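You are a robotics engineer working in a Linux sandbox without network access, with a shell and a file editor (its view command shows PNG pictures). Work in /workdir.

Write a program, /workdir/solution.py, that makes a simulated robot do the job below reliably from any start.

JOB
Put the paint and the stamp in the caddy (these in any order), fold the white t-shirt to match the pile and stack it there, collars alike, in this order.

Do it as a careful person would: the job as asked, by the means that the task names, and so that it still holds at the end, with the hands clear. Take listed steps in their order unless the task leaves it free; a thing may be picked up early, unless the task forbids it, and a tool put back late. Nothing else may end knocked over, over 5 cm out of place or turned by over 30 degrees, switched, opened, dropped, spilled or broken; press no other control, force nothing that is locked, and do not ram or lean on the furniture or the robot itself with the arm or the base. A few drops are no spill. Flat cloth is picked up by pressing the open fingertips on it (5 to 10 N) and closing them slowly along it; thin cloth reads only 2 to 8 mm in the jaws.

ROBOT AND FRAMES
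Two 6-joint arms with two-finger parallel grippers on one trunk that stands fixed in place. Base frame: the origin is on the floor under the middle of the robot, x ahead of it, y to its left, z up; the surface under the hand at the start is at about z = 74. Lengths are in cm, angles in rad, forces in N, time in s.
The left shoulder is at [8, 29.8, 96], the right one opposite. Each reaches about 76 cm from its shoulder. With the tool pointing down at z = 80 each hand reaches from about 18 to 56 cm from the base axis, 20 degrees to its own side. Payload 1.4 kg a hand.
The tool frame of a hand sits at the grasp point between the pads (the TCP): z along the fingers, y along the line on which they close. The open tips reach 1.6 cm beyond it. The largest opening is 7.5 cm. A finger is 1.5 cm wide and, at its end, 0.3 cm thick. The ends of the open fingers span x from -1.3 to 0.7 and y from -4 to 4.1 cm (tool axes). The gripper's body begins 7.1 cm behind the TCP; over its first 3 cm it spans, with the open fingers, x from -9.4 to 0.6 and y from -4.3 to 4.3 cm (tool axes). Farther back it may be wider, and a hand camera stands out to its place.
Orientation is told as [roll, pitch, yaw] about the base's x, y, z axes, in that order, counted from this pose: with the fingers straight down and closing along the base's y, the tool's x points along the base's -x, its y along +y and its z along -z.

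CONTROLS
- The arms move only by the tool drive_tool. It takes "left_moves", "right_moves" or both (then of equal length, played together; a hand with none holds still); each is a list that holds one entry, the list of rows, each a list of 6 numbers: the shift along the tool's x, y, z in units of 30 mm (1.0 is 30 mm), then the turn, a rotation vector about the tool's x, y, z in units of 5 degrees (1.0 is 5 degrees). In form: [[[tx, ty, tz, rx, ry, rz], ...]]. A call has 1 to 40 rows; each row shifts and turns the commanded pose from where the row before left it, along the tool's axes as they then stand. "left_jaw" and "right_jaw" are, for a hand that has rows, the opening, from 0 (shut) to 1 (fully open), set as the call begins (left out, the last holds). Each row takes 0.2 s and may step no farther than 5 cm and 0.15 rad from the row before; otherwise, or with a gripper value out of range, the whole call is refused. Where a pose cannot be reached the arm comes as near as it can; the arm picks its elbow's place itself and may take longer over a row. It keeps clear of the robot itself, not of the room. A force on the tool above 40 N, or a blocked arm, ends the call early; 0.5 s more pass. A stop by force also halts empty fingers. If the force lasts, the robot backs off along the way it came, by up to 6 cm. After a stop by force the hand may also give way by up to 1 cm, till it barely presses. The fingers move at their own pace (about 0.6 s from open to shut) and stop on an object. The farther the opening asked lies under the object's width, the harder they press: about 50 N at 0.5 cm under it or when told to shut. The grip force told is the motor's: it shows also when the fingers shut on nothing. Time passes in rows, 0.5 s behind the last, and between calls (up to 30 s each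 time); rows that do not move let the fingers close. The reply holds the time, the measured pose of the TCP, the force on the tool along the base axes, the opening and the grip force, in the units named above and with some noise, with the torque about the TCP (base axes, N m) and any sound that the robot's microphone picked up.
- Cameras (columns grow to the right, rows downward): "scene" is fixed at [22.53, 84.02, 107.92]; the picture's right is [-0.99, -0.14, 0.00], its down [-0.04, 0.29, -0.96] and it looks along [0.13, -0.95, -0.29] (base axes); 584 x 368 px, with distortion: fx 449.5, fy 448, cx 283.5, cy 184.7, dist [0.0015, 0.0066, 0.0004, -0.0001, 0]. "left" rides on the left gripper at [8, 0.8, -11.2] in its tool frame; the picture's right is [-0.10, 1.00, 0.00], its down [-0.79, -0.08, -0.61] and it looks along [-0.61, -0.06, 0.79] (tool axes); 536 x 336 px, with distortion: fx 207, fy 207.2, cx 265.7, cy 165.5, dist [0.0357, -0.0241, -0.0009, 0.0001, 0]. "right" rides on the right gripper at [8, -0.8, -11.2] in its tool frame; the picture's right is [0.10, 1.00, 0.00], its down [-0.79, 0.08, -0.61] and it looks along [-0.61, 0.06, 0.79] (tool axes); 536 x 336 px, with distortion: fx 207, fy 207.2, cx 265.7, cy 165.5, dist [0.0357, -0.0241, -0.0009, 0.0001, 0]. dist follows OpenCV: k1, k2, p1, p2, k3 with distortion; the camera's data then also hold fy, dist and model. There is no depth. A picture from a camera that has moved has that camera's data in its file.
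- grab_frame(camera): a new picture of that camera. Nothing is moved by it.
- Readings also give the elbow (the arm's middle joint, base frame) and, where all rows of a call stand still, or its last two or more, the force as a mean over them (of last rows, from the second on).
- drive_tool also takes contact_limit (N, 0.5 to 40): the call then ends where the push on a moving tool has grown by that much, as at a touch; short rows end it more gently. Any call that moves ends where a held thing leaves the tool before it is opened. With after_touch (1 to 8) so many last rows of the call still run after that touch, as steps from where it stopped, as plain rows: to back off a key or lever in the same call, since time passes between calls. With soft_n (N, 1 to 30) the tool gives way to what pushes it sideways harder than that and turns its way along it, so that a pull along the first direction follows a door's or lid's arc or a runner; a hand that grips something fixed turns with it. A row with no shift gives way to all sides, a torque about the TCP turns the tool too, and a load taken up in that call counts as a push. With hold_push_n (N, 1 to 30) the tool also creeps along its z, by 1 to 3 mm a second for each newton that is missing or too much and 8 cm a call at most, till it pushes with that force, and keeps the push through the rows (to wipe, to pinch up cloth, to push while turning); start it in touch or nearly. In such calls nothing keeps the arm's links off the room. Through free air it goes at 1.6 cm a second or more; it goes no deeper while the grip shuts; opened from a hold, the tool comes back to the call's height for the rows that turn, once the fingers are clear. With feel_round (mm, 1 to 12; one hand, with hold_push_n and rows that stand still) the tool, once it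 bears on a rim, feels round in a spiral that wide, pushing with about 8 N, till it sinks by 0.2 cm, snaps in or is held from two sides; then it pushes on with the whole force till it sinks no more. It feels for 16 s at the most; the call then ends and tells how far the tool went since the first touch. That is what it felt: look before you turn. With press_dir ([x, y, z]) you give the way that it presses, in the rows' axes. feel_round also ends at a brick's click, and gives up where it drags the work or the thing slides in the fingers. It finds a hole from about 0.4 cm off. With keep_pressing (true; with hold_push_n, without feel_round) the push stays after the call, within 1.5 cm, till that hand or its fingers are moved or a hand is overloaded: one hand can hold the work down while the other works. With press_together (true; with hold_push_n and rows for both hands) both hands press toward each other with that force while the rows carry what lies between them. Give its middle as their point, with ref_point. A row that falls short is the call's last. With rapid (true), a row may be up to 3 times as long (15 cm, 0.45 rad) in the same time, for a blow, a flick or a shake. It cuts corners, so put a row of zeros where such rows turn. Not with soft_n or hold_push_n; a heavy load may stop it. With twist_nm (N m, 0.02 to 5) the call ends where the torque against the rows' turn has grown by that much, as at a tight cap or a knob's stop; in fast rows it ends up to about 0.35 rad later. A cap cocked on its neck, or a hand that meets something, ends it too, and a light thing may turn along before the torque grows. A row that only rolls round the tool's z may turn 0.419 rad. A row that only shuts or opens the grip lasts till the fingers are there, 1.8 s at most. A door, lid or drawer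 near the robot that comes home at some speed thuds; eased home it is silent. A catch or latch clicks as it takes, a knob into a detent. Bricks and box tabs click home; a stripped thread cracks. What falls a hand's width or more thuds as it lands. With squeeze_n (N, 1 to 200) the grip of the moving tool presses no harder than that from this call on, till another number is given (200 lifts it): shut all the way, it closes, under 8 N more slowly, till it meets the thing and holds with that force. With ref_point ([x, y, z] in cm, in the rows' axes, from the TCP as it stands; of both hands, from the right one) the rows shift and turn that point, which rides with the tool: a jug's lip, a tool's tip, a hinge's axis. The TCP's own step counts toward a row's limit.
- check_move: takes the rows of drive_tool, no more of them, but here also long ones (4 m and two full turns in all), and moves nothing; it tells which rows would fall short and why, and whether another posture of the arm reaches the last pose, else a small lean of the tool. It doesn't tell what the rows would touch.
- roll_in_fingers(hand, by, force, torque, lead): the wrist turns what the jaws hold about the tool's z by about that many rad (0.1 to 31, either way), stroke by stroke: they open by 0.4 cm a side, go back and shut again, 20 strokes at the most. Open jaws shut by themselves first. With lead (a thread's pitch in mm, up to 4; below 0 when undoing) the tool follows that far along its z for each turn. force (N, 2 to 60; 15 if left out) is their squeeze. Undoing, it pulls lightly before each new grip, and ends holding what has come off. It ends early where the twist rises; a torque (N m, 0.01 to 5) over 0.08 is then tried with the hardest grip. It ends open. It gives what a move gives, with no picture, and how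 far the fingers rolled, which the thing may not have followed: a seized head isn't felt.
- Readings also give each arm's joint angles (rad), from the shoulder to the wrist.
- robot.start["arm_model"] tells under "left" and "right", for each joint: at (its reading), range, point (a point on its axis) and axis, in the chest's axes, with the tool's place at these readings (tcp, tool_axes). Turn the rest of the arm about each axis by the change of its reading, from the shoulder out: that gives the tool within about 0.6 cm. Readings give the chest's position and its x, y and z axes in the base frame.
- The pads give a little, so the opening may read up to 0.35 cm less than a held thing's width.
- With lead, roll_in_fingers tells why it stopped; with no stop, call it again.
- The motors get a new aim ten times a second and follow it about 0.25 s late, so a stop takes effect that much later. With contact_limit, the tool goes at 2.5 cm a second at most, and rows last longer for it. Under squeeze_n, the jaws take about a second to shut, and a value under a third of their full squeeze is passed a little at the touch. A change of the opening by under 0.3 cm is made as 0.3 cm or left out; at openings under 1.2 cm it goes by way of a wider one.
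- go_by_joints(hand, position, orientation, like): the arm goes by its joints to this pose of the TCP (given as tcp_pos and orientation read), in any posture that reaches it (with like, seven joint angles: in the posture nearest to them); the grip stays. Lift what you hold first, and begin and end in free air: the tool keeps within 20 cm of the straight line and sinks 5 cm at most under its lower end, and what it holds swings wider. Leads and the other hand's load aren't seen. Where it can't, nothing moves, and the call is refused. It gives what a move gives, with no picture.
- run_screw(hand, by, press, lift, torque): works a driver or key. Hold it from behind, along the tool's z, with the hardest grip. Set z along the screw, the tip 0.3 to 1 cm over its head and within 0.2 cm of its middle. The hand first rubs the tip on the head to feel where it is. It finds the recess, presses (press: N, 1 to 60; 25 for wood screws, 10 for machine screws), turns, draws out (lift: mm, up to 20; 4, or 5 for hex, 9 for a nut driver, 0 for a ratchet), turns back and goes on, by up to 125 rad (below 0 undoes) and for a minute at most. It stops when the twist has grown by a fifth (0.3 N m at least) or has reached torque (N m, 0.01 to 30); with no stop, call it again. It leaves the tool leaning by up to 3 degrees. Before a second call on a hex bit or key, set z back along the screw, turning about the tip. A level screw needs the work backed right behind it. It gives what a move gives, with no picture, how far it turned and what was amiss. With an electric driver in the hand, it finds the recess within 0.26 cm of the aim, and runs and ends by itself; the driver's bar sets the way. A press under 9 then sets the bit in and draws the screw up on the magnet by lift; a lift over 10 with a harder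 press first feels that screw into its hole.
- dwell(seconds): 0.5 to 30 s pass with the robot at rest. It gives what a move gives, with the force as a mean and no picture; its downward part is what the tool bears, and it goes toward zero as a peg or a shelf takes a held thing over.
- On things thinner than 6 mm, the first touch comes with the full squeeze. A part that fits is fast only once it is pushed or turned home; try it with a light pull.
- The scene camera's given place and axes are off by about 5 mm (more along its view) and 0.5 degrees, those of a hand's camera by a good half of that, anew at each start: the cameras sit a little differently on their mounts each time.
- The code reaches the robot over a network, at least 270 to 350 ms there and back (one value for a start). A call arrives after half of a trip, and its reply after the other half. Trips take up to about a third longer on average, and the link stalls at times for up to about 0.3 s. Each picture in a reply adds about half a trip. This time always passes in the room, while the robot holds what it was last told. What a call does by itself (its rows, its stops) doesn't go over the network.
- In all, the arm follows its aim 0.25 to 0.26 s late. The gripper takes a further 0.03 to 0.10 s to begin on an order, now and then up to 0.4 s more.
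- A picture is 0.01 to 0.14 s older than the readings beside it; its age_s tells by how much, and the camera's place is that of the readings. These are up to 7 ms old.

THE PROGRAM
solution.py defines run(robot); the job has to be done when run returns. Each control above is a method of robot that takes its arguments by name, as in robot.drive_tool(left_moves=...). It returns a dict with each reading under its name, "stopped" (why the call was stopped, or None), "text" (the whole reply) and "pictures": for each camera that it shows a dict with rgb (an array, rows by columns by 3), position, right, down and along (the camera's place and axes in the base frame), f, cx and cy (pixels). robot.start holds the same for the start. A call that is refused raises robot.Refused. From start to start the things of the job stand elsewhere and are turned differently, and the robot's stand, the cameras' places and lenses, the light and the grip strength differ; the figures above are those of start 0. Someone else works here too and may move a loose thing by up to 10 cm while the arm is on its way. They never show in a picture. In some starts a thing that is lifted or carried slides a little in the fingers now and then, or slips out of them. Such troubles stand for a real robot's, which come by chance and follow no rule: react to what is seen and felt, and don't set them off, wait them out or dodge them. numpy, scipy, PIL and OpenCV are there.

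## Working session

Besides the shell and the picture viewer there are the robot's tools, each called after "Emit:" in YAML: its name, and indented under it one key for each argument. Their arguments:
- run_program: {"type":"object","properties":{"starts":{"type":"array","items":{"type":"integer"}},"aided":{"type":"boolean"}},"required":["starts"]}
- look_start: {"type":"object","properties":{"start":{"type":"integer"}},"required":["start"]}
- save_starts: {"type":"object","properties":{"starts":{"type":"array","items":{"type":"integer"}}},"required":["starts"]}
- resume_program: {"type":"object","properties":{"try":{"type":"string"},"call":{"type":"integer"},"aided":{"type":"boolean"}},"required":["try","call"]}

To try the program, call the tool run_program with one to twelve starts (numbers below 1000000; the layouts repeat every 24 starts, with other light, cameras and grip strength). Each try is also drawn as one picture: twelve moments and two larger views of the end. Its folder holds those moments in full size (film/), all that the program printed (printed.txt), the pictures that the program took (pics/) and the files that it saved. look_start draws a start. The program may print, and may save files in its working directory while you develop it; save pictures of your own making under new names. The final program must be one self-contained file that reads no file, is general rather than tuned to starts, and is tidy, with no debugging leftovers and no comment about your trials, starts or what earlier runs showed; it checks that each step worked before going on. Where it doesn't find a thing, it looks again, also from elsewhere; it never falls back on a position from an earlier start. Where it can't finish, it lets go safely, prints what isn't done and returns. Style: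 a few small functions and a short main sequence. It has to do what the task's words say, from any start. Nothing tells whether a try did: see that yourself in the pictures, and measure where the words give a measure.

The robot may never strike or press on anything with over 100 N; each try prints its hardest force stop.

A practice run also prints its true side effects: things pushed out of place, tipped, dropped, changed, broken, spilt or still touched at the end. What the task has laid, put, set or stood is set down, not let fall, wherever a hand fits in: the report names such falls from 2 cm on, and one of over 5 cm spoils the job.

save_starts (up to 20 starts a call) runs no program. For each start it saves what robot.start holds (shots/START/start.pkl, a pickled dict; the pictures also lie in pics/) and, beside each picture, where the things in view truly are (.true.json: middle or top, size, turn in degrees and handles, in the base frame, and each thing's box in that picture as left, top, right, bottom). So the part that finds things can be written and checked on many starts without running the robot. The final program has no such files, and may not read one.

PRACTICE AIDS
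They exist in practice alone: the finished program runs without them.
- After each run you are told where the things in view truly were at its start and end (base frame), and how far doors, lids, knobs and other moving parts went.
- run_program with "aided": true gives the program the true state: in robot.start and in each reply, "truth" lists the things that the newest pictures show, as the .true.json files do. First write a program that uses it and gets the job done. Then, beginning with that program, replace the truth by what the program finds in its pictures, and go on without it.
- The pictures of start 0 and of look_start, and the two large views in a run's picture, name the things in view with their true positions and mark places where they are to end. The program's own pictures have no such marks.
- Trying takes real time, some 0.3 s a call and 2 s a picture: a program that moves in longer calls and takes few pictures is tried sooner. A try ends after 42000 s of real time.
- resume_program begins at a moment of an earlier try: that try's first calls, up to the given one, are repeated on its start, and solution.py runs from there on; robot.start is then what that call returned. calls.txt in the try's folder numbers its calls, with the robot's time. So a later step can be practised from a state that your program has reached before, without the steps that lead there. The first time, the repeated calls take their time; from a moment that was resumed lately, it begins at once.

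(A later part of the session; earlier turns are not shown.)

```bash
cd /workdir/dev; cat p5_things.py p6_stow.py
```

```text
# ---------------------------------------------------------------- finding the rigid things

def rounded_box(half_length, half_width, corner, height):
    arcs = np.arange(0.1, 6.3, np.pi / 12)
    outline = np.sign(way(arcs).T) * [half_length - corner, half_width - corner] + corner * way(arcs).T
    return np.column_stack([outline, np.full(len(arcs), height)])


def turned_shape(*rings):
    return np.vstack([rounded_box(radius, radius, radius, height) for radius, height in rings])


class Kind:
    """What a thing looks like: its colour, the hull of its coloured parts, its half width and height."""

    def __init__(self, name, colour, hull, radius, height, loose=False):
        self.name, self.colour, self.hull = name, colour, hull
        self.radius, self.height, self.loose = radius, height, loose


PAINT = Kind("paint", scarlet, turned_shape((1.5, 0), (1.5, 5.2), (1.1, 5.8)), 1.5, 9.4, loose=True)
STAMP = Kind("stamp", wooden, turned_shape((1.9, 0), (1.9, 1.3), (1.4, 5), (0.8, 6.1)), 1.9, 6.2, loose=True)
CADDY = Kind("caddy", teal, np.vstack([rounded_box(6.3, 4.05, 1, 0), rounded_box(6.5, 4.25, 1, 3.5)]), 4.25, 3.5)
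PILE = Kind("pile", yellow, np.array([(a, side * b, height) for side in (1, -1) for height in (0.6, 3.6)
                                      for a, b in ((-10.5, 7.5), (-9.3, 8.5), (7.8, 8.5), (10.8, 4.8))]), 9.5, 4.2)


class Thing:
    """A rigid thing where it was seen: the middle of its footprint and the heading of its long side."""

    def __init__(self, kind, place, lying=False):
        self.kind, self.xy, self.yaw, self.lying = kind, np.array(place[:2]), place[2], lying
        self.site = Site(self.xy, self.yaw)
        self.misfit = np.inf

    def hull(self):
        points = self.kind.hull
        if self.lying:
            points = (points - 3.1 * UP) @ turn([0, -np.pi / 2, 0]) + self.kind.radius * UP
        return points @ turn(-UP * self.yaw) + at(self.xy, 0)

    def posts(self):
        """Upright cylinders (x, y, radius, height) that stand for it as an obstacle."""
        kind = self.kind
        if not kind.loose:
            length, width = np.abs(kind.hull[:, :2]).max(0) - 2
            posts = [(a, b, 2.1, kind.height) for a in np.linspace(-length, length, 5) for b in (-width, 0, width)]
        elif self.lying:
            posts = [(a, 0, kind.radius if a < 2 else 0.8, 2 * kind.radius) for a in (-1.4, 1.4, kind.height - 3.9)]
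        else:
            posts = [(0, 0, kind.radius, kind.height)]
        return np.array([(*self.site(a, b), r, h) for a, b, r, h in posts])


def coloured(view, kind):
    """The pixels that may show a kind: the print on the pile and the stamp's red rubber don't count."""
    hues = view.hues()
    mask = kind.colour(hues) * view.clear
    if kind.loose:
        mask = mask * (cv2.blur(1.0 * yellow(hues), (25, 25)) < 0.2)
    if kind is PAINT:
        labels = cv2.connectedComponents(mask)[1]
        rims = cv2.dilate(labels.astype(np.uint16), np.ones((9, 9))) * (labels == 0)
        wood, rim = (np.bincount(rims.ravel(), w.ravel(), labels.max() + 1) for w in (wooden(hues), rims > 0))
        mask = mask * (wood < 0.25 * rim + 1)[labels]
    return mask


def likely_place(views, kind, table):
    """Where most views show the colour of a kind, with little of it round about."""
    grid, height, votes, count = table.grid, min(0.6 * kind.height, 4.5), 0.0, 0.3
    for view in views:
        eye = view.camera()[0]
        behind = eye[:2] + (grid.xy - eye[:2]) * (eye[2] - TABLE) / (eye[2] - TABLE - height)
        on_table = grid.value(table.inside, behind) > 0.5
        votes = votes + on_table * view.sample(coloured(view, kind), grid.points(height))
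        count = count + on_table * view.sample(view.clear, grid.points(height))
    near, round_about = (cv2.GaussianBlur(votes / count, (0, 0), k * kind.radius / grid.cell) for k in (0.6, 2.5))
    score = near - round_about
    return grid.place(np.unravel_index(np.argmax(score), score.shape)) if score.max() > 0.08 else None


def tangents(view, kind, xy):
    """Directions in the picture and how far the thing near xy reaches along them, where its edge is in sight."""
    hues, mask = view.hues(), coloured(view, kind)
    reach = 4.5 if kind.loose else kind.radius
    near = np.column_stack(view.pixels(turned_shape((reach, 0), (reach, min(kind.height, 6))) + at(xy, 0)))
    if np.abs(near).max() >= 999:
        return None
    region = cv2.fillConvexPoly(np.zeros_like(mask), cv2.convexHull(near.astype(np.int32)), 1) > 0
    labels = cv2.connectedComponents(mask)[1]
    within = np.bincount(labels[region], minlength=labels.max() + 1) * (np.arange(labels.max() + 1) > 0)
    keep = (within > max(6, 0.02 * within.max())) & (within > (0.5 if kind.loose else 0) * np.bincount(labels.ravel()))
    pixels = np.argwhere(keep[labels])[:, ::-1]
    if not len(pixels):
        return None
    hidden = (view.clear == 0) | (hues[..., 2] < -1.9) | (white(hues) & (kind is PILE))
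    hidden = cv2.dilate(hidden.astype(np.uint8), np.ones((7, 7))) > 0
    corners = cv2.convexHull(pixels.astype(np.int32))[:, 0]
    directions = way(np.arange(24) * np.pi / 12).T
    ends = corners[np.argmax(corners @ directions.T, 0)]
    seen = ~hidden[ends[:, 1], ends[:, 0]]
    return (directions[seen], (ends * directions).sum(1)[seen] + 0.5) if seen.sum() >= 5 else None


def pile_print(views, xy):
    """The middle of the print on the pile's top shirt, or None."""
    grid = Grid(xy - 20, xy + 20, 0.25)
    hues, seen = from_above(views, grid, PILE.height)
    spots = printed(grid, hues, largest(grid.closed(yellow(hues) & (seen > 0), 2)) & (seen > 0) & ~white(hues))
    return spots.mean(0) if len(spots) * grid.cell ** 2 > 4 else None


def find(views, kind, table, expected=None):
    """The place at which a kind's hull fits its outline in the views best; None if it isn't in sight."""
    xy = expected.xy if expected else likely_place(views, kind, table)
    sights = [(v, v.camera(), tangents(v, kind, xy)) for v in views] if xy is not None else []
    sights = [s for s in sights if s[2] is not None]
    if not sights:
        return None

    def misfit(place, lying):
        hull = Thing(kind, place, lying).hull()
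        gaps = [((np.column_stack(view.pixels(hull, camera, float)) @ directions.T).max(0) - ends) / 207
                * min(np.linalg.norm(hull[0] - camera[0]), 30) for view, camera, (directions, ends) in sights]
        return np.concatenate(gaps + [0.02 * (place[:2] - xy)])

    starts = [(0.0, False)] + [(yaw, kind.loose) for yaw in np.arange(1, 9) * np.pi / 4]
    mark = pile_print(views, xy) if kind is PILE and not expected else None
    found = []
    for yaw, lying in [(expected.yaw, False)] if expected else starts:
        fit = least_squares(misfit, [*xy, yaw], args=(lying,), loss="soft_l1", f_scale=0.2, max_nfev=25, ftol=1e-3)
        thing = Thing(kind, fit.x, lying)
        thing.misfit = np.mean(np.minimum(np.abs(fit.fun), 1.5)) + 0.08 * lying
        found.append((thing.misfit + (0 if mark is None else 0.1 * np.linalg.norm(mark - thing.site(-3, 0))), thing))
    return min(found, key=lambda option: option[0])[1]


class Table:
    """The table top as far as it was seen: how far inside its edge each place lies."""

    def __init__(self, views):
        self.grid = Grid((-15, -90), (90, 65), 0.5)
        hues, seen = from_above(views, self.grid, 0)
        cells = np.argwhere(largest(self.grid.opened(bare(hues) & (seen > 0), 1.5)))
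        top = cv2.fillConvexPoly(np.zeros(seen.shape, np.uint8), cv2.convexHull(cells[:, ::-1].astype(np.int32)), 1)
        self.inside = -self.grid.distance(np.pad(top[1:-1, 1:-1], 1) > 0)


# ---------------------------------------------------------------- the paint and the stamp

def look_at(rig, xy, twists=(-0.6, 0.6)):
    """Pictures of a place from above, taken by the nearer hand."""
    hand, views = nearer(xy), []
    for twist in twists:
        pose = vantage(rig, hand, xy, twist=twist)
        if pose is not None:
            rig.travel({hand: pose, other(hand): parked(other(hand))}, jaws={hand: 7.5})
            views.append(rig.look(hand))
    return views


def locate(rig, kind, near=None):
    """Look for a thing near a place, then all over the table, and note it as an obstacle."""
    for attempt in range(4):
        if near is None:
            thing = find(tour(rig), kind, rig.table)
        else:
            thing = find(look_at(rig, near), kind, rig.table)
            if thing and thing.misfit < 0.6 and np.linalg.norm(thing.xy - near) < (5 if attempt < 2 else 15):
                return rig.note(thing)
        near = thing.xy if thing else None
    raise Failed(f"the {kind.name} was not found")


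def margin_in(caddy, thing):
    """How far a thing stays from the caddy's walls, on their inside."""
    posts = thing.posts()
    return ([6.0, 3.8] - np.abs(caddy.site.local(posts[:, :2])) - posts[:, 2:3]).min()


def berth(caddy, thing, stowed):
    """The thing as it is to end in the caddy: clear of the walls and of what is there, and toward an end."""
    def worth(goal):
        gaps = [np.linalg.norm(a[:2] - b[:2]) - a[2] - b[2] for a in goal.posts() for t in stowed for b in t.posts()]
        return min([margin_in(caddy, goal), 1.2] + [0.5 * gap for gap in gaps]) + 0.02 * np.linalg.norm(goal.xy - caddy.xy)

    yaw = caddy.yaw + np.pi * (np.cos(caddy.yaw - thing.yaw) < 0)
    spots = [caddy.xy + a * way(yaw) + b * perp(way(yaw)) for a in np.arange(-3.6, 3.7, 0.3) for b in np.arange(-1.5, 1.6, 0.5)]
    return max((Thing(thing.kind, [*xy, yaw], thing.lying) for xy in spots), key=worth)


def holds_for(rig, thing, goal):
    """The hand, and its poses at the thing and at its goal, that leave the most room."""
    height = thing.kind.radius + 0.3 if thing.lying else 4.7
    plans = []
    for hand in HANDS:
        for tilt in np.arange(0, 0.85, 0.14):
            def worth(xy, yaw):
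                poses = [(at(xy, height + lift), attitude(yaw, tilt)) for lift in (0.4, 7)]
                return min(0.15, *[rig.room(hand, pose, 5.5) for pose in poses]) - 0.02 * abs(wrap(yaw - azimuth(hand, xy)))

            if thing.lying:
                yaws = max([(thing.yaw + k, goal.yaw + k) for k in (0, np.pi)],
                           key=lambda pair: min(worth(thing.xy, pair[0]), worth(goal.xy, pair[1])))
            else:
                yaws = [max(azimuth(hand, t.xy) + np.arange(-1.5, 1.6, 0.5), key=lambda yaw: worth(t.xy, yaw))
                        for t in (thing, goal)]
            room = min(worth(thing.xy, yaws[0]), worth(goal.xy, yaws[1]))
            plans.append((room - 0.05 * tilt, hand, height, tilt, yaws))
    return max(plans, key=lambda plan: plan[0])[1:]


def carry(rig, hand, thing, goal, height, tilt, yaws):
    """Take a held thing to above its goal, no higher than what stands in the way asks for."""
    posts = np.vstack(list(rig.obstacles.values()))
    ends = [wrap(yaw - azimuth(hand, t.xy)) + azimuth(hand, t.xy) for yaw, t in zip(yaws, (thing, goal))]
    poses = []
    for share in np.linspace(0, 1, 2 + int(np.linalg.norm(goal.xy - thing.xy) / 3)):
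        xy, R = thing.xy + share * (goal.xy - thing.xy), attitude(ends[0] + share * (ends[1] - ends[0]), tilt)
        near = np.linalg.norm(posts[:, :2] - xy, axis=1) - posts[:, 2] < 10
        poses.append((at(xy, height + 1.8 + posts[near, 3].max(initial=0)), R))
    return rig.move({hand: poses}, step=3.5)


def pick_up(rig, hand, thing, height, R):
    """Look once more from just above a thing and take it; false if it has moved or isn't held."""
    rig.travel({hand: (at(thing.xy, 13), R), other(hand): parked(other(hand))}, jaws={hand: 7.5})
    seen = find([rig.look(hand)], thing.kind, rig.table)
    if not seen or np.linalg.norm(seen.xy - thing.xy) > 2 or seen.misfit > 0.6:
        return False
    xy = (thing.xy + seen.xy) / 2
    grasp = at(xy, height), R
    if not rig.move({hand: [(at(xy, 13), R), grasp]}, step=2, jaws={hand: 6.2}):
        return False
    rig.settle({hand: grasp}, 0.4)
    rig.grip({hand: 0}, rows=6, squeeze_n=16)
    return 1.6 < rig.opening(hand) < 4.3


def gone(view, caddy):
    """Whether a picture shows bare table where the caddy should stand."""
    points = np.array([[at(caddy.site(a, b), 2) for a in np.linspace(-5.5, 5.5, 12) for b in np.linspace(-3.3, 3.3, 8)]])
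    in_sight = view.sample(view.clear, points) > 0.99
    return (in_sight & bare(view.sample(view.hues(), points))).sum() > 0.12 * in_sight.sum() + 2


def set_down(rig, hand, xy, height, R):
    """Lower a held thing till it stands; false if it lands on something higher."""
    rig.settle({hand: (at(xy, rig.pose(hand)[0][2] - TABLE), R)}, 0.3)
    rig.move({hand: [(at(xy, height + 1.5), R)]}, step=1.5)
    rig.move({hand: [(at(xy, height - 0.1), R)]}, step=0.6, pressing=True)
    return rig.pose(hand)[0][2] < TABLE + height + 2


def put_in_caddy(rig, thing, caddy, stowed):
    """One go at taking a thing to the caddy; if it can't be set down in it, it goes back to where it stood."""
    goal = berth(caddy, thing, stowed)
    with rig.ignoring(thing.kind.name, "caddy"):
        hand, height, tilt, yaws = holds_for(rig, thing, goal)
    with rig.ignoring(thing.kind.name):
        held = pick_up(rig, hand, thing, height, attitude(yaws[0], tilt))
        width = rig.opening(hand)
        if held:
            arrived = carry(rig, hand, thing, goal, height, tilt, yaws) and not gone(rig.look(hand), caddy)
            if rig.opening(hand) > 1.4 and not (arrived and set_down(rig, hand, goal.xy, height, attitude(yaws[1], tilt))):
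                carry(rig, hand, Thing(thing.kind, [*rig.pose(hand)[0][:2], 0]), thing, height, tilt, yaws[::-1])
                set_down(rig, hand, thing.xy, height - 0.4, attitude(yaws[0], tilt))
    rig.grip({hand: min(width + 1.6, 7.5)}, squeeze_n=200)
    p, R = rig.pose(hand)
    rig.move({hand: [(at(p, 13.5), R)]}, step=2.5)
    return p[:2]


def stow(rig):
    """Put the stamp and the paint in the caddy, and see that they are in it."""
    for _ in range(10):
        caddy = rig.things[CADDY]
        stowed = [rig.things[k] for k in (STAMP, PAINT) if margin_in(caddy, rig.things[k]) > -1.5]
        waiting = [rig.things[k] for k in (STAMP, PAINT) if rig.things[k] not in stowed]
        if not waiting:
            return
        locate(rig, waiting[0].kind, put_in_caddy(rig, waiting[0], caddy, stowed))
        locate(rig, CADDY, caddy.xy)
    raise Failed("the paint and the stamp are not both in the caddy")
```

```bash
cd /workdir/dev; cat p7_cloth.py p8_shirt.py p9_plan.py
```

```text
# ---------------------------------------------------------------- handling cloth

STIFFNESS = np.array([9000.0, 9000.0, 3000.0])


def tips_at(xy, height, R):
    """The pose that has the lowest point of the shut fingertips at a height over a place."""
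    return at(xy, height + 0.8 * abs(R[2, 0])) - R @ [-0.3, 0, TIP], R


def tips(rig, hand):
    p, R = rig.pose(hand)
    return p + R @ [-0.3, 0, TIP] - (TABLE + 0.8 * abs(R[2, 0])) * UP


def pressed(hand, pose, force):
    """The aim at which the soft joints push straight down with a force at a read pose."""
    q = joints(hand, *pose)[0]
    links, R = chain(hand, q)
    levers = (pose[0] - links[:3])[:, :2] @ way(q[0])
    bent, bent_axes = chain(hand, q + np.r_[0, force * levers / STIFFNESS, 0, 0])
    return pose[0] + bent[-1] - links[-1], bent_axes @ R.T @ pose[1]


def pinch_options(hand, xy, yaws, leeway):
    """Cost and pose of pinches with level fingertips at one of some yaws, give or take a leeway."""
    offs = np.linspace(-leeway, leeway, 1 + 2 * int(leeway / 0.24))
    twists = [(abs(wrap(yaw + off - azimuth(hand, xy))), off, yaw + off) for off in offs for yaw in yaws]
    return [(0.01 * twist + 0.04 * abs(off) + 0.04 * abs(tilt - 0.3), tips_at(xy, 1.5, attitude(yaw, tilt)))
            for twist, off, yaw in twists if twist <= max(2.2, min(twists)[0]) for tilt in np.arange(-0.48, 0.85, 0.12)]


def plan_pinch(rig, spots, leeway, hands=HANDS):
    """For each hand the place and tool axes of the best pinch at spots (place, heading to shut across), and its room."""
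    plans = []
    for order in permutations(hands, len(spots)):
        options = {h: pinch_options(h, xy, (yaw, yaw + np.pi), leeway) for h, (xy, yaw) in zip(order, spots)}
        poses, room = choose(rig, options, 4.0)
        plans.append(({h: (xy, poses[h][1]) for h, (xy, yaw) in zip(order, spots)}, room))
    return max(plans, key=lambda plan: plan[1])


def expect(rig, places, within):
    for hand, place in places.items():
        if np.linalg.norm(tips(rig, hand) - place) > within:
            raise Missed(f"the {hand} hand fell short")


def pinch(rig, spots, width=3.5, force=6.0, height=0.0):
    """Press open fingertips on cloth, shut them and lift a little; spots hold a place and tool axes for each hand."""
    above = {h: tips_at(xy, height + 3.5, R) for h, (xy, R) in spots.items()}
    idle = {h: parked(h) for h in HANDS if h not in spots and not holding(rig, h)}
    rig.travel(above | idle, jaws={h: width for h in spots})
    expect(rig, {h: [*xy, height + 3.5] for h, (xy, R) in spots.items()}, 2.5)
    rig.move({h: [tips_at(xy, height + 2, R)] for h, (xy, R) in spots.items()}, step=2.5)
    touch = {h: rig.as_read(h, tips_at(xy, height, R)) for h, (xy, R) in spots.items()}
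    rig.drive({h: [between(rig.aim[h], p, 0.5), p] + [pressed(h, p, force * k / 3) for k in (1, 2, 3)]
               for h, p in touch.items()}, pressing=True)
    rig.grip({h: 0 for h in spots}, rows=1)
    rig.move({h: [tips_at(xy, height + 2.5, R)] for h, (xy, R) in spots.items()}, step=1.2, jaws={h: 0 for h in spots})
    if not all(holding(rig, h) for h in spots):
        raise Missed("a pinch is empty")


def holding(rig, hand):
    return 0.1 < rig.opening(hand) < 2.4


def twist_of(hand, pose):
    """How far a tool is turned about its own axis from its arm's heading."""
    across = perp(way(azimuth(hand, pose[0]))) @ (pose[1] @ DOWN)[:2]
    return float(np.arctan2(across[0], across[1]))


def carrying_options(hand, point, twist, lean, slant):
    """Cost and pose of ways to have the fingertips at a point (x, y, height), leaning outward and slanting as wished."""
    bearing = azimuth(hand, point)
    return [(0.03 * (abs(tilt - lean) - share * np.linalg.norm(slant)),
             tips_at(point, point[2], turn(np.r_[-share * perp(slant), 0]) @ attitude(bearing + twist, tilt, bearing)))
            for share in ((1, 0.5, 0) if np.any(slant) else (0,)) for tilt in np.arange(-0.6, 1.9, 0.1)]


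def sweep(rig, paths, yaws=None, lean=0.3, slant=(0.0, 0.0), step=3.5, within=5.0, **options):
    """Carry what the hands hold along paths of (x, y, height), in step; yaws and slant are those at the end."""
    paths = {h: np.vstack([tips(rig, h), path]) for h, path in paths.items()}
    lengths = np.max([np.linalg.norm(np.diff(path, axis=0), axis=1) for path in paths.values()], 0)
    marks = np.r_[0, np.cumsum(lengths)]
    first = {h: twist_of(h, rig.pose(h)) for h in paths}
    last = {h: np.clip(wrap(yaws[h] - azimuth(h, paths[h][-1])) if yaws else first[h], -1.8, 1.8) for h in paths}
    stops = []
    for s in np.concatenate([np.linspace(a, b, 2 + int((b - a) / 12))[1:] for a, b in zip(marks, marks[1:])]):
        share = s / marks[-1]
        poses, room = choose(rig, {h: carrying_options(h, [np.interp(s, marks, c) for c in path.T],
                                                       first[h] + share * (last[h] - first[h]), lean, share * np.array(slant))
                                   for h, path in paths.items()}, 2.0)
        stops.append(poses)
        log('   stop', room, len(poses) > 1 and apart(poses), *[p[1][:, 2] for p in poses.values()]) #DEV
    rig.move({h: [poses[h] for poses in stops] for h in paths}, step=step, swing=0.14, **options)
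    expect(rig, {h: path[-1] for h, path in paths.items()}, within)
    if not all(holding(rig, h) for h in paths):
        raise Missed("the cloth has slipped out")


def bearing_of(line):
    """The heading of a line from the right hand to the left, counted from straight across."""
    return wrap(line - np.pi / 2)


def lay(rig, site, half, path, **options):
    """Carry the line of cloth between the hands till it lies across a site, and along a path of (ahead, height) there."""
    left, right = tips(rig, "left"), tips(rig, "right")
    first, span = bearing_of(heading(left - right)), np.linalg.norm((left - right)[:2]) / 2
    turned = bearing_of(site.angle + np.sign(half) * np.pi / 2) - first
    start, goal = (left + right) / 2, np.r_[site(path[0][0], 0), path[0][1]]
    stops = []
    for share in np.linspace(0, 1, 2 + int(abs(turned) / 0.4))[1:]:
        middle = start + share * (goal - start)
        stops.append((Site(middle[:2], first + share * turned).ends(0, span + share * (abs(half) - span)), middle[2]))
    stops += [(site.ends(ahead, half), height) for ahead, height in path[1:]]
    yaws = {h: twist_of(h, rig.pose(h)) + azimuth(h, rig.pose(h)[0]) + turned for h in HANDS}
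    sweep(rig, {h: [(*places[h], height) for places, height in stops] for h in HANDS}, yaws, pressing=True, **options)


def let_go(rig, hands, width=3.5):
    rig.grip({h: width for h in hands}, rows=1, squeeze_n=200)
    rig.move({h: [raised(h, rig.pose(h), min(rig.pose(h)[0][2] + rise, TABLE + 50)) for rise in (2, 8)] for h in hands})


# ---------------------------------------------------------------- seeing the shirt

class Sight:
    """The shirt from above."""

    def __init__(self, rig, views, near, height=0.5):
        self.views, self.grid = views, Grid(np.array(near[:2]) - 42, np.array(near[:2]) + 42, 0.25)
        self.hues, self.seen = from_above(views, self.grid, height)
        self.on_table = rig.table.grid.value(rig.table.inside, self.grid.xy) > 0.3
        cloth = self.grid.opened(white(self.hues) & (self.seen > 0) & self.on_table, 0.5)
        self.mask = ndimage.binary_fill_holes(largest(self.grid.closed(cloth, 0.75)))
        self.cells = self.grid.xy[self.mask]
        self.area = len(self.cells) * self.grid.cell ** 2
        self.middle = self.cells.mean(0) if self.area else np.array(near[:2])

    def blind_spot(self):
        """The middle of the largest patch on or beside the shirt that no picture shows well."""
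        blind = (self.grid.distance(self.mask) < 2) & (self.seen < 0.011) & self.on_table & (self.grid.xy[..., 0] > 18)
        blind = largest(blind)
        return self.grid.xy[blind].mean(0) if blind.sum() * self.grid.cell ** 2 > 3 else None

    def corner(self, direction, near=None, inset=1.9):
        """Where to pinch the corner that sticks out farthest in a direction, and the heading in which it points."""
        cells = self.cells if near is None else self.cells[np.linalg.norm(self.cells - near, axis=1) < 8]
        if not len(cells):
            raise Missed("no cloth where it was expected")
        tip = cells[cells @ direction > (cells @ direction).max() - 0.3].mean(0)
        outward = unit(tip - self.cells[np.linalg.norm(self.cells - tip, axis=1) < 4.5].mean(0))
        return tip - inset * outward, heading(outward)

    def sharpness(self, xy):
        """The share of the surroundings of a place that isn't cloth."""
        return 1 - (np.linalg.norm(self.cells - xy, axis=1) < 5).sum() * self.grid.cell ** 2 / (25 * np.pi)

    def extent(self, site, aside):
        """From where to where ahead the shirt reaches, along a line that runs to the side of a site."""
        ahead, beside = site.local(self.cells).T
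        ahead = ahead[abs(beside - aside) < 0.6]
        return (ahead.min(), ahead.max()) if len(ahead) else (0.0, 0.0)


def see_shirt(rig, near, height=0.5):
    """Take pictures until the whole shirt has been seen."""
    views, spot = [], near
    for twist in (0.0, 0.0, 0.7, -0.7, 0.0, 1.2, -1.2):
        hand = nearer(spot)
        pose = vantage(rig, hand, spot, 36, twist)
        if pose is not None:
            rig.travel({hand: pose, other(hand): parked(other(hand))}, jaws={hand: 7.5})
            views.append(rig.look(hand))
        sight = Sight(rig, views, near, height)
        spot = sight.blind_spot()
        if spot is None:
            break
    return sight


def find_shirt(rig, near):
    """See the shirt near a place, or else look for it all over the table."""
    for _ in range(3):
        sight = see_shirt(rig, near)
        if sight.area > 120 and np.linalg.norm(sight.middle - near) < 16:
            return sight
        near = sight.middle if sight.area > 120 else largest_white(rig, tour(rig)).mean(0)
    raise Failed("the shirt was not found")


def largest_white(rig, views):
    """The places of the table that the largest white thing covers."""
    grid = rig.table.grid
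    hues, seen = from_above(views, grid, 2)
    cells = grid.xy[largest(grid.opened(white(hues) & (seen > 0) & (rig.table.inside > 1), 1.5))]
    if not len(cells):
        raise Failed("the shirt was not found")
    return cells


# The shirt's outline when it lies open: along it from its hem, and across it.
HALF_SHIRT = np.array([(0, 15.6), (13, 15.6), (26, 15.6), (24, 20.5), (33, 24), (38, 15.6), (42, 6)])
SHIRT = np.vstack([HALF_SHIRT, HALF_SHIRT[::-1] * [1, -1]])
CUFFS = SHIRT[[4, -5]]


class Lie:
    """How the shirt lies: the one fold of its outline that looks most like its silhouette."""

    def __init__(self, sight):
        self.sight = sight
        cut, raster = Grid((-2, -26), (45, 26), 0.5), Grid((0.7, -33), (48, 33), 1.5).xy.reshape(-1, 2)
        corners = ((SHIRT - cut.low) / cut.cell).astype(np.int32)
        cloth = cv2.fillPoly(np.zeros(cut.xy.shape[:2]), [corners[:, ::-1]], 1)
        folds = [Site([21, 0] + d * way(a), a) for a in np.arange(0, np.pi, np.pi / 24) for d in np.arange(-26, 27, 2.0)]
        shapes = np.array([np.maximum(*[cut.value(cloth, fold(side * raster[:, :1], raster[:, 1:])) for side in (1, -1)])
                           for fold in folds])
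        hull = cv2.approxPolyDP(cv2.convexHull(sight.cells.astype(np.float32)), 1.2, True)[:, 0].astype(float)
        sides = [Site(a, heading(perp(b - a))) for a, b in zip(hull, np.roll(hull, -1, 0)) if np.linalg.norm(b - a) > 6]
        edges = [Site(side(0, side.local(sight.middle)[1] + slide), side.angle)
                 for side in sides for slide in np.arange(-12, 13, 1.5)]
        shared = shapes @ np.array([sight.grid.value(sight.mask, edge(raster[:, :1], raster[:, 1:])) for edge in edges]).T
        likeness = shared / (shapes.sum(1)[:, None] + sight.area / 1.5 ** 2 - shared)
        i, j = np.unravel_index(np.argmax(likeness), likeness.shape)
        self.fold, self.edge, self.likeness = folds[i], edges[j], likeness[i, j]
        self.face_up = len(printed(sight.grid, sight.hues, sight.mask)) * sight.grid.cell ** 2 > 4
        chest, cuffs = self.place(np.array([(27.0, 0), (24, 0)])), self.place(CUFFS)
        across = perp(unit(cuffs[0] - cuffs[1]))
        self.upward = across * np.sign(across @ (chest[0] - chest[1]))

    def place(self, points):
        """Where points of the outline lie on the table."""
        local = self.fold.local(points)
        return self.edge(abs(local[:, :1]), local[:, 1:])

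    def cuffs(self):
        """Where to pinch the ends of both sleeves; None unless both stick out."""
        cuffs = self.place(CUFFS)
        if self.likeness < 0.85 or np.linalg.norm(cuffs[0] - cuffs[1]) < 38:
            return None
        spots = [self.sight.corner(unit(cuff - cuffs.mean(0)), cuff) for cuff in cuffs]
        return spots if min(self.sight.sharpness(xy) for xy, _ in spots) > 0.3 else None

    def body(self):
        """A frame at the middle of the hem that faces the collar; None unless it lies open and even."""
        hem, chest = self.place(np.array([(2.0, 0), (22, 0)]))
        site, levels = Site(hem, heading(chest - hem)), np.arange(3, 20, 2.0)
        for _ in range(3):
            site = Site(site(np.median([self.sight.extent(site, b)[0] for b in range(-12, 13, 3)]), 0), site.angle)
            sides = np.array([self.sight.extent(Site(site.origin, site.angle + np.pi / 2), -a) for a in levels])
            slope, offset = np.polyfit(levels, sides.mean(1), 1)
            site = Site(site(0, offset), site.angle + np.arctan(slope))
        widths, hems = np.diff(sides)[:, 0], [self.sight.extent(site, b)[0] for b in (-12, -6, 0, 6, 12)]
        even = np.abs(widths - 31).max() < 2.8 and np.ptp(hems) < 3 and self.sight.extent(site, 0)[1] > 29
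        return site if even and self.likeness > 0.85 and self.upward @ site.ahead > 0.9 else None


# ---------------------------------------------------------------- choosing where to work

def off_shelf(xy):
    x, y = xy[..., 0] - 16, abs(xy[..., 1]) - 43.5
    return np.hypot(np.maximum(x, 0), np.maximum(y, 0)) + np.minimum(np.maximum(x, y), 0)


class Space:
    """By how many cm places on the table are free, or within the reach of a hand."""

    def __init__(self, rig):
        self.grid, self.inside = rig.table.grid, rig.table.inside
        posts = np.vstack(list(rig.obstacles.values()))
        self.clear = (np.linalg.norm(self.grid.xy[..., None, :] - posts[:, :2], axis=-1) - posts[:, 2]).min(-1)
        self.open = np.minimum.reduce([self.inside, self.clear - 1, off_shelf(self.grid.xy) - 2])

    def free(self, xy):
        return self.grid.value(self.open + 30, xy) - 30

    def reach(self, hand, xy, height=0.0):
        radius = np.linalg.norm(xy - BASE[hand][:2], axis=-1)
        margins = [np.interp(height, [0, 8, 45, 60], [64, 72, 71, 61]) - radius, radius - 18, off_shelf(xy) - 7]
        return np.minimum.reduce(margins + [self.grid.value(self.clear, xy) - 5] * (height < 12))

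    def uncrossed(self, places):
        """How much wider the two arms stay apart than they must, seen from above."""
        left, right = ([BASE[h][:2] + share * (places[h] - BASE[h][:2]) for share in (0.4, 0.6, 0.8, 1)] for h in HANDS)
        return np.min([np.linalg.norm(a - b, axis=-1) for a in left for b in right], 0) - 17

    def both_reach(self, a, b):
        """The margin of a pinch at two places at once, by whichever hands do it better."""
        return np.max([np.min([self.reach("left", p), self.reach("right", q), self.uncrossed({"left": p, "right": q})], 0)
                       for p, q in ((a, b), (b, a))], 0)

    def best(self, margins):
        """The site that leaves the widest margins, and the least of them."""
        x, y, angle = np.meshgrid(np.arange(10, 78, 2.0), np.arange(-74, 56, 2.0), np.arange(36) * np.pi / 18)
        sites = Site(np.column_stack([x.ravel(), y.ravel()]), angle.ravel())
        margins = np.array(margins(sites))
        k = np.argmin(np.exp(-np.clip(margins, -60, 60) / 2.5).sum(0))
        return Site(sites.origin[k], sites.angle[k]), margins[:, k].min()
```

```bash
cd /workdir/dev; cat devtools.py x0_begin.py x1_util.py x2_fold.py; echo ------; cat e6.py
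```

```text
# ---- development only
import time as _time, pickle as _pickle, builtins as _b, os as _os
np.set_printoptions(precision=2, suppress=True, linewidth=200)
def log(*a):
    with open('log.txt','a') as f: _b.print(*a,file=f)
class Spy:
    def __init__(s,robot):
        s._r=robot; s.start=robot.start; s.Refused=robot.Refused; s.n=0; s.t0=_time.time(); s.truth=robot.start.get('truth'); s.rig=None; s.tag=''; s.piles=[]; s.last=None
    def __getattr__(s,name):
        def f(**kw):
            r=getattr(s._r,name)(**kw); s.n+=1
            if r.get('truth'):
                s.truth=r['truth']; s.piles=[t for t in s.truth if 'yellow' in t['name'] and t['centre'][2]>76] or s.piles; s.last=next((t for t in s.truth if t['name'].startswith('white')),s.last)
            if 'left_tcp_pos' in r:
                hs=[h for h in HANDS if h+'_moves' in kw] or HANDS
                extra=[l[:170] for l in r['text'].split('\n') if not l.startswith(('left_','right_','t:','chest','left joints','right joints'))]
                def P(h):
                    R=Rotation.from_euler('xyz',r[h+'_orientation']).as_matrix()@DOWN
                    return corrected(h,(np.array(r[h+'_tcp_pos']),R),s.rig.error[h])[0] if s.rig else 0
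                import inspect
                who='/'.join(fr.function for fr in inspect.stack(0)[1:7][::-1] if fr.function not in('drive','run','<module>','f','_run_code','_run_module_as_main'))
                log(f"#{s.n} t={r['t']} w={_time.time()-s.t0:.0f} {who[-40:]}",*[f"| {h[0]} {P(h)} F{r[h+'_force']} o{r[h+'_opening']} g{r[h+'_gripper_force']}" for h in hs],*extra)
            return r
        return f
    def shirt(s):
        return s.last
def _strip(o):
    import copy
    return o
def save(name,obj):
    class P(_pickle.Pickler):
        def persistent_id(s,o):
            return 'robot' if isinstance(o,Spy) else 'K'+o.name.upper() if isinstance(o,Kind) else None
        def reducer_override(s,o):
            if type(o).__module__==Rig.__module__ and not isinstance(o,type) and hasattr(o,'__dict__') and not callable(o):
                d=dict(o.__dict__)
                if isinstance(o,View):
                    for k in('shade','rgb','clear','known_hues'): d.pop(k)
                if isinstance(o,Rig): d['now']={k:v for k,v in d['now'].items() if k!='pictures'}
                if isinstance(o,Grid): d['shape']=d.pop('xy').shape[:2]
                if isinstance(o,Table): d['inside']=d['inside'].astype('f2')
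                return (dict,(),None,None,iter(list(d.items())+[('__cls__',type(o).__name__)]))
            return NotImplemented
    with open(name+'.pkl','wb') as f: P(f).dump(obj)
def load(path,robot=None):
    class U(_pickle.Unpickler):
        def persistent_load(s,pid): return robot if pid=='robot' else globals()[pid[1:]]
    memo={}; views=[]
    def fix(o):
        if id(o) in memo: return memo[id(o)]
        if isinstance(o,dict) and '__cls__' in o:
            c=globals()[o['__cls__']]; n=c.__new__(c); memo[id(o)]=n
            n.__dict__.update({k:fix(v) for k,v in o.items() if k!='__cls__'})
            if c is View: views.append(n)
            if c is Grid and 'shape' in o: n.xy=n.low+n.cell*np.stack(np.meshgrid(*map(np.arange,n.shape),indexing='ij'),-1)
            if c is Table: n.inside=n.inside.astype(float)
            return n
        if isinstance(o,dict): return {k:fix(v) for k,v in o.items()}
        if isinstance(o,(list,tuple)): return type(o)(fix(v) for v in o)
        return o
    raw=U(open(path,'rb')).load(); out=fix(raw)
    for v in views:
        rgb=np.asarray(v.lens['rgb'],np.float32)+4; v.shade=np.log(rgb.mean(2)); v.rgb=cv2.GaussianBlur(rgb,(0,0),0.8); v.clear=v.unhidden(); v.known_hues=None
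    return out
def show(hues,seen=None):
    """hue raster -> BGR picture with x up, y left"""
    r,b,l=np.moveaxis(hues,-1,0); c=np.stack([b+0.1,0*r,r+0.36],-1); c=np.exp(c-c.max(-1,keepdims=True)+l[...,None]+5.2)
    im=np.clip(c*1.15,0,255).astype('u1')
    if seen is not None: im[seen<=0]=0
    return np.ascontiguousarray(im[::-1,::-1])
def topx(grid,xy):
    i,j=(np.asarray(xy)[:2]-grid.low)/grid.cell; H,W=grid.xy.shape[:2]
    return int(round(W-1-j)),int(round(H-1-i))
def gridlines(im,grid,step=10):
    hi=grid.xy[-1,-1]
    for x in np.arange(np.ceil(grid.low[0]/step)*step,hi[0],step):
        for y in np.arange(np.ceil(grid.low[1]/step)*step,hi[1],step):
            cv2.circle(im,topx(grid,(x,y)),1,(0,0,0),-1)
        cv2.putText(im,f'{x:.0f}',(0,topx(grid,(x,0))[1]+4),0,.35,(0,255,0))
    for y in np.arange(np.ceil(grid.low[1]/step)*step,hi[1],step): cv2.putText(im,f'{y:.0f}',(topx(grid,(0,y))[0]-8,im.shape[0]-3),0,.35,(0,255,0))
    return im
def snap(rig,cam,name):
    cv2.imwrite(name+'.png',rig.robot.grab_frame(camera=cam)['pictures'][cam]['rgb'][:,:,::-1])

_look=Rig.look
def _look2(rig,hand):
    v=_look(rig,hand); _os.makedirs('v',exist_ok=True); save(f'v/{rig.robot.n:03d}',v); return v
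Rig.look=_look2

def begin(robot):
    robot=Spy(robot); rig=Rig(robot); robot.rig=rig
    views,left=survey(rig); log('left over',left)
    rig.table=Table(views)
    things={k:find(views,k,rig.table) for k in (PILE,CADDY,STAMP,PAINT)}
    for k,t in things.items():
        if t is None or t.misfit>0.6: things[k]=t=locate(rig,rig.table,k,t and t.xy)
        rig.obstacles[k.name]=t.posts(); log(k.name,t.xy,t.yaw,t.lying,t.misfit)
    g=rig.table.grid; hues,seen=from_above(views,g,2)
    heap=largest(g.opened(white(hues)&(seen>0)&(rig.table.inside>1),1.5))
    rig.obstacles['shirt']=np.array([(*xy,1.5,6) for xy in g.xy[::5,::5][heap[::5,::5]]])
    save('survey',(rig,views))
    try: stow(rig,things)
    except Failed as e: print('FAILED',e)
    return rig,things,g.xy[heap].mean(0)

def variant(): return int(_os.getcwd().split('start')[-1])//24


def draw(rig,sh,name,spots=()):
    g=sh.grid; im=gridlines(show(sh.hues,sh.seen),g); t=rig.robot.shirt()
    if t:
        for k,p in enumerate(t['own_corners']+[t['neck']]): cv2.putText(im,'hHsSn'[k],np.array(topx(g,p))+[-3,3],0,.35,(255,0,0))
        log('TRUTH',name,t['own_corners'],t['neck'],t['lies_open'],t['top_z'],'area',sh.area,{k:v for k,v in t.items() if k not in('name','centre','corners','top_z','own_corners','lies_open','neck','box')})
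    for xy,yaw in spots: cv2.line(im,topx(g,xy+1.75*perp(way(yaw))),topx(g,xy-1.75*perp(way(yaw))),(0,0,255),1)
    cv2.imwrite(name+'.png',im); save(name,(rig,sh.views,t)); return t
def named(t): return {k:np.array(p[:2]) for k,p in zip('hHsSn',t['own_corners']+[t['neck']])}
def resumed(robot,path):
    robot=Spy(robot); rig,views,t=load('/workdir/runs/'+path+'.pkl',robot); robot.rig=rig; robot.last=t
    rig.now=robot.start; rig.aim={h:rig.read(h) for h in HANDS}
    if not hasattr(rig,'mounts'): rig.mounts={'left':np.array([8,.8,-11.2]),'right':np.array([8,-.8,-11.2])}
    return rig,views,t
def queue():
    import json
    q=json.load(open('/workdir/dev/queue.json'))
    if 'dry' not in _os.getcwd(): json.dump(q[1:],open('/workdir/dev/queue.json','w'))
    log('PARAMS',q[0]); return q[0]
def take_pair(rig,spots,width=3.0,force=6.0,leeway=0.5,dry=False):
    plan,room=plan_pinch(rig,spots,leeway)
    log('take_pair',room,apart({h:tips_at(xy,0,R) for h,(xy,R) in plan.items()}),{h:(xy,R[:,2],round(yaw_of(R),2)) for h,(xy,R) in plan.items()})
    if not dry: pinch(rig,plan,width,force)
    return plan
def yaw_of(R): return heading(R[:,1])-np.pi/2
def tuck(rig,ends,out,drop,width=3.0,pull=0.6,slant=0.0,over=0.5):
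    along=unit(ends[1]-ends[0]); yaw=heading(perp(out))
    plan=take_pair(rig,[(e,yaw) for e in ends],width)
    mid=(ends[0]+ends[1])/2
    P=lambda *pts:{h:[(*(xy+pull*unit(xy-mid)+u*out),z) for u,z in pts] for h,(xy,R) in plan.items()}
    yaws={h:yaw_of(R) for h,(xy,R) in plan.items()}
    sweep(rig,P((-0.5*drop,0.7*drop+2),(-drop-1,drop+2)),yaws,lean=0.1,step=3,pressing=True)
    snap(rig,'scene',f's{rig.robot.n}'); log('HUNG',rig.robot.shirt()['own_corners'])
    sweep(rig,P((-0.6*drop-2,0.5*drop+1),(-4,2.5),(over,0.8)),yaws,lean=0.1,slant=-slant*out,step=2.5,pressing=True)
    snap(rig,'scene',f's{rig.robot.n}')
    rig.grip({h:2.2 for h in HANDS},rows=1)
    rig.move({h:[(rig.pose(h)[0]+np.r_[0.5*out,2],rig.pose(h)[1]),raised(h,(rig.pose(h)[0]+np.r_[0.5*out,0],rig.pose(h)[1]),TABLE+8)] for h in HANDS})
def frame(sh,t):
    C=named(t); hem=(C['h']+C['H'])/2; site=Site(hem,heading(C['n']-hem))
    for _ in range(2):
        L=site.local(sh.cells); lo=np.percentile(L[abs(L[:,1])<13,0],0.7); m=[]
        for a in(5,20):
            b=L[abs(L[:,0]-lo-a)<1.5,1]; m.append(site(lo+a,(b.max()+b.min())/2))
        site=Site(m[0],heading(m[1]-m[0]))
    return site
------

# template: (along from hem, across)
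HALF=np.array([(0,16.5),(13,16.5),(26,16.5),(24,22.5),(33,25),(38,16.5),(41,6)])
OUTLINE=np.vstack([HALF,HALF[::-1]*[1,-1]])
CORNER={'h':(0,16.5),'H':(0,-16.5),'s':(33,-25),'S':(33,25)}
def hung(a,b):
    """template points as (distance below the held line, along the line from its middle toward a)"""
    a,b=np.array(CORNER[a],float),np.array(CORNER[b],float); u=unit(a-b); m=(a+b)/2
    f=lambda p: np.stack([abs((np.asarray(p)-m)@perp(u)),(np.asarray(p)-m)@u],-1)
    return f
def trail(rig,hand,run=36):
    sp=Space(rig); pk=other(hand)
    def margins(s):
        return [sp.reach(hand,s(0,0),56),sp.reach(hand,s(run,0),56-run)]+[sp.reach(pk,s(a,0))-3 for a in(2,12)]+[sp.free(s(a,b)) for a,b in((-3,0),(10,10),(10,-10),(run,8),(run,-8))]+[sp.uncrossed({hand:s(run,0),pk:s(a,0)}) for a in(4,12)]
    site,m=sp.best(margins); log('trail',hand,site.origin,site.angle,m)
    p=tips(rig,hand)
    sweep(rig,{hand:[(*(p[:2]+site(0,0))/2,45),(*site(0,0),57)]},{hand:azimuth(hand,site(0,0))})
    snap(rig,'scene',f's{rig.robot.n}')
    sweep(rig,{hand:[(*site(8,0),50),(*site(run,0),57-run)]})
    me=tips(rig,hand); views=[]; near=site(8,0)
    for k in range(3):
        poses=[p for tw in(0,.6,-.6,1.2,-1.2) for d in(32,) for p in[vantage(rig,pk,near,d,tw)] if p is not None]
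        pose=max(poses,key=lambda p:min(6,apart({pk:p,hand:rig.pose(hand)})))
        rig.travel({pk:pose},jaws={pk:7.5}); views.append(rig.look(pk))
        sh=Sight(rig,views,near); xy,yaw=sh.corner(-site.ahead)
        if np.linalg.norm(xy-near)<7: break
        near=xy
    length=np.linalg.norm(xy-me[:2])+me[2]
    t=draw(rig,sh,f'o{rig.robot.n}',[(xy,yaw)]); log('LENGTH',length,'tip',xy,'hand',me)
    pinch(rig,{pk:(xy,pinch_attitude(rig,pk,xy,yaw,1.0)[1])})
    return length
def draw(rig,sh,name,spots=()):
    g=sh.grid; im=gridlines(show(sh.hues,sh.seen),g); t=rig.robot.shirt()
    if t:
        for k,p in enumerate(t['own_corners']+[t['neck']]): cv2.putText(im,'hHsSn'[k],np.array(topx(g,p))+[-3,3],0,.35,(255,0,0))
        log('TRUTH',name,t['own_corners'],t['neck'],t['lies_open'],t['top_z'],'area',sh.area,{k:v for k,v in t.items() if k not in('name','centre','corners','top_z','own_corners','lies_open','neck','box')})
    for xy,yaw in spots: cv2.line(im,topx(g,xy+1.75*perp(way(yaw))),topx(g,xy-1.75*perp(way(yaw))),(0,0,255),1)
    cv2.imwrite(name+'.png',im); save(name,(rig,sh.views,t)); return t
def spread(rig,f,nominal,length,nxt=None,left_side=None):
    """f maps template->(below, along toward the left hand's corner)"""
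    sp=Space(rig); best=None
    for sg in (1,-1) if left_side is None else (left_side,):
        P=lambda s,p: s(-f(p)[0],sg*f(p)[1])
        def margins(s):
            ends=lambda d:{'left':s(-d,sg*nominal/2),'right':s(-d,-sg*nominal/2)}
            m=[sp.reach(h,xy,z) for d,z in((length+6,length+3),(0,0)) for h,xy in ends(d).items()]+[sp.uncrossed(ends(d)) for d in(0,length+6)]
            m+=[sp.free(P(s,p)) for p in OUTLINE]+[sp.free(P(s,(20,0)))]+[sp.free(s(-length-5,b)) for b in(-10,10)]
            if nxt: m+=[sp.both_reach(*[P(s,CORNER[c]) for c in nxt])]
            else: m+=[np.maximum(*[sp.reach(h,P(s,c)) for h in HANDS]) for c in CORNER.values()]+[sp.reach('right',P(s,(19,0)))-10]
            return m
        site,m=sp.best(margins)
        if best is None or m>best[0]: best=m,site,sg
    m,site,sg=best; log('spread',site.origin,site.angle,sg,m)
    pair=lambda gap,*pts:{h:[(*site(-d,k*sg*gap/2),z) for d,z in pts] for h,k in zip(HANDS,(1,-1))}
    a,b=tips(rig,'left'),tips(rig,'right'); gap=max(min(np.linalg.norm(a-b),nominal-4),nominal-9)
    top=(length+6,length+4)
    yaws={}
    for h,k in zip(HANDS,(1,-1)):
        y=heading(site.ahead+k*sg*site.aside); yaws[h]=y+np.pi*(abs(wrap(y-azimuth(h,site(0,k*sg*gap/2))))>np.pi/2)
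    goal=pair(gap,top)
    sweep(rig,{h:[(*(0.75*tips(rig,h)[:2]+0.25*np.array(goal[h][0][:2])),max(tips(rig,h)[2],length*0.7)),goal[h][0]] for h in HANDS},yaws,within=9)
    while True:
        got=np.linalg.norm(tips(rig,'left')-tips(rig,'right')); log('gap',gap,got)
        if gap-got>2.6 or gap>nominal+8: break
        gap+=3.5; sweep(rig,pair(gap,top),pressing=True,within=9)
    snap(rig,'scene',f's{rig.robot.n}'); t=rig.robot.shirt(); log('HUNG',t and (t['own_corners'],t['neck']))
    sweep(rig,pair(got+0.5,(length-4,length-6),(5,3),(0,1.0)),yaws,pressing=True)
    let_go(rig,HANDS)
    return site(-length/2,0)
def take_two(rig,sh,spots):
    sp=Space(rig)
    order=max((spots,spots[::-1]),key=lambda o:min(sp.reach('left',o[0][0]),sp.reach('right',o[1][0]),sp.uncrossed({'left':o[0][0],'right':o[1][0]})))
    pinch(rig,{h:(xy,pinch_attitude(rig,h,xy,yaw,1.0)[1]) for h,(xy,yaw,*_) in zip(HANDS,order)})
    return order
def named(t): return {k:np.array(p[:2]) for k,p in zip('hHsSn',t['own_corners']+[t['neck']])}
def unfold(rig,c,V):
    sh=see_shirt(rig,c); t=draw(rig,sh,'o0')
    ex=unit(named(t)['n']-t['centre'][:2])
    xy,yaw=sh.corner([unit(ex-0.4*perp(ex)),perp(ex),-ex][V%3])
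    hand='left' if V%2 else 'right'
    if Space(rig).reach(hand,xy)<3: hand=other(hand)
    pinch(rig,{hand:(xy,pinch_attitude(rig,hand,xy,yaw,1.0)[1])})
    for k in range(3):
        if trail(rig,hand)>47: break
        if k<2: let_go(rig,[hand]); rig.travel({hand:parked(hand)}); hand=other(hand)
    snap(rig,'scene',f's{rig.robot.n}'); t=rig.robot.shirt()
    held=['hHsS'[int(np.argmin(np.linalg.norm(np.array(t['own_corners'])-[0,0,74]-tips(rig,h),axis=1)))] for h in HANDS]; log('HELD',held)
    if set(held) not in({'h','s'},{'H','S'},{'s','S'}): held=['h','s']
    if set(held)!={'s','S'}:
        c=spread(rig,hung(*held),49,31,'sS')
        sh=see_shirt(rig,c); C=named(rig.robot.shirt())
        spots=[sh.corner(unit(C[k]-sh.middle),C[k])+(k,) for k in 'sS']; draw(rig,sh,f'o{rig.robot.n}',[s[:2] for s in spots])
        held=[s[2] for s in take_two(rig,sh,spots)]
    c=spread(rig,hung(*held),45,34,'hH')
    for k in range(2):
        sh=see_shirt(rig,c); C=named(rig.robot.shirt()); down=unit(C['h']+C['H']-C['s']-C['S'])
        spots=[sh.corner(unit(down+unit(C[k]-C[k.swapcase()])),C[k],1.5)+(k,) for k in 'hH']; draw(rig,sh,f'o{rig.robot.n}',[s[:2] for s in spots])
        held=[s[2] for s in take_two(rig,sh,spots)]
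        c=spread(rig,hung(*held),29,39,None,1 if held[0]=='h' else -1)
        sh=see_shirt(rig,c); t=draw(rig,sh,f'o{rig.robot.n}')
        if t['lies_open']>0.8: return sh,t
    raise Failed('not open')
def turn_over(rig,edge,inward,dist,mode,rest=1.2,width=None,hands=HANDS):
    """edge point, unit inward, distance of the edge from the fold line"""
    inset,w,eff={'E1':(0.6,4.0,2.6),'E2':(2.2,3.2,3.8),'R':(1.3,3.2,2.0)}[mode]; w=width or w
    xy=edge+inset*inward; yaw=heading(inward)+(0 if mode=='R' else np.pi/2); d=dist-eff
    goal=edge+(dist+d-0.8)*inward; sp=Space(rig)
    hand=max(hands,key=lambda h:min(sp.reach(h,xy),sp.reach(h,goal)+3,12)+20*pinch_attitude(rig,h,xy,yaw)[0])
    worth,R=pinch_attitude(rig,hand,xy,yaw,0.3); log('turn_over',mode,hand,xy,goal,worth)
    pinch(rig,{hand:(xy,R)},w)
    top=min(0.6*d+2,12)
    sweep(rig,{hand:[(*(xy+s*(goal-xy)),z) for s,z in((0.3,top),(0.7,top),(1,rest+1),(1,rest))]},{hand:heading(R[:,1])-np.pi/2},lean=0.15,step=2.5)
    let_go(rig,[hand],3.0)
def fold(rig,sh,t,V,things):
    C=named(t); hem=(C['h']+C['H'])/2; site=Site(hem,heading((C['s']+C['S'])/2-hem)); L=site.local(sh.cells)
    lo=np.percentile(L[abs(L[:,1])<13,0],0.7); hi=L[:,0].max(); mid=L[(L[:,0]>lo+6)&(L[:,0]<lo+16),1]; mid=(mid.max()+mid.min())/2
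    site=Site(site(0,mid),site.angle); log('frame',site.origin,site.angle,lo,hi,mid)
    mode=['E1','E2','R'][V//2%3]
    for sg in(1,-1):
        for part in (('sleeve','hem') if V%2==0 else ('hem','sleeve')):
            L=site.local(sh.cells)*[1,sg]
            band=L[L[:,0]>hi-20] if part=='sleeve' else L[abs(L[:,0]-lo-4)<1]
            e=band[band[:,1]>band[:,1].max()-(2 if part=='sleeve' else 0.3)]; a=e[:,0].mean(); b=band[abs(band[:,0]-a)<1,1].max()
            if b>10.5: turn_over(rig,site(a,sg*b),-sg*site.aside,b-9,mode)
            sh=see_shirt(rig,sh.middle); t=draw(rig,sh,f'f{rig.robot.n}')
    L=site.local(sh.cells); lo=L[abs(L[:,1])<2,0].min(); hi=L[:,0].max()
    m2=['E1','R'][V//6%2]
    turn_over(rig,site(lo,0),site.ahead,hi-21.5-lo,m2,2.2,7 if m2=='R' else 5)
    sh=see_shirt(rig,sh.middle,1.0); t=draw(rig,sh,f'f{rig.robot.n}')
    L=site.local(sh.cells); lo=L[abs(L[:,1])<4,0].min(); band=L[L[:,0]<lo+6,1]; xy=site(lo+1.0,(band.max()+band.min())/2)
    pile=things[PILE]; tp=[x for x in rig.robot.piles if x['centre'][2]>76][0]; collar=np.radians(tp['yaw']+90); goal=Site(tp['centre'][:2],collar); hand='right'
    y0=min((site.angle+np.pi/2,site.angle-np.pi/2),key=lambda y:max(abs(wrap(y-azimuth(hand,xy))),abs(wrap(y+collar-site.angle-np.pi-azimuth(hand,goal(-11,0))))))
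    R=max((attitude(y0,tl) for tl in np.arange(-.24,.5,.12)),key=lambda R:min(0.1,rig.room(hand,tips_at(xy,0,R),6))+0.05*R[2,2]*-1)
    log('crease',xy,y0,rig.room(hand,tips_at(xy,0,R),6))
    pinch(rig,{hand:(xy,R)},6.0,5.0)
    y1=y0+collar-site.angle-np.pi
    sweep(rig,{hand:[(*(xy+5*site.ahead),14),(*(xy+15*site.ahead),29)]},{hand:y0},lean=0)
    snap(rig,'scene',f's{rig.robot.n}')
    sweep(rig,{hand:[(*goal(13,0),29)]},{hand:y1},lean=0)
    snap(rig,'scene',f's{rig.robot.n}')
    sweep(rig,{hand:[(*goal(5,0),20),(*goal(-6,0),9),(*goal(-10,0),5.5)]},{hand:y1},lean=0,step=2)
    let_go(rig,[hand],5)
    rig.table.inside+=0
    sh=see_shirt(rig,goal.origin,5.0); t=draw(rig,sh,f'f{rig.robot.n}')
def run(robot):
    rig,things,c=begin(robot); V=variant()
    rig.obstacles.pop('shirt')
    try:
        for k in range(2):
            try: sh,t=unfold(rig,c,V+k); break
            except Missed as e:
                log('MISSED',e); let_go(rig,HANDS); c=np.array(rig.robot.shirt()['centre'][:2]) if rig.robot.shirt() else c
        else: return
        fold(rig,sh,t,V,things)
    except Exception as e:
        import traceback; log(traceback.format_exc()); print('EXC',e)
```

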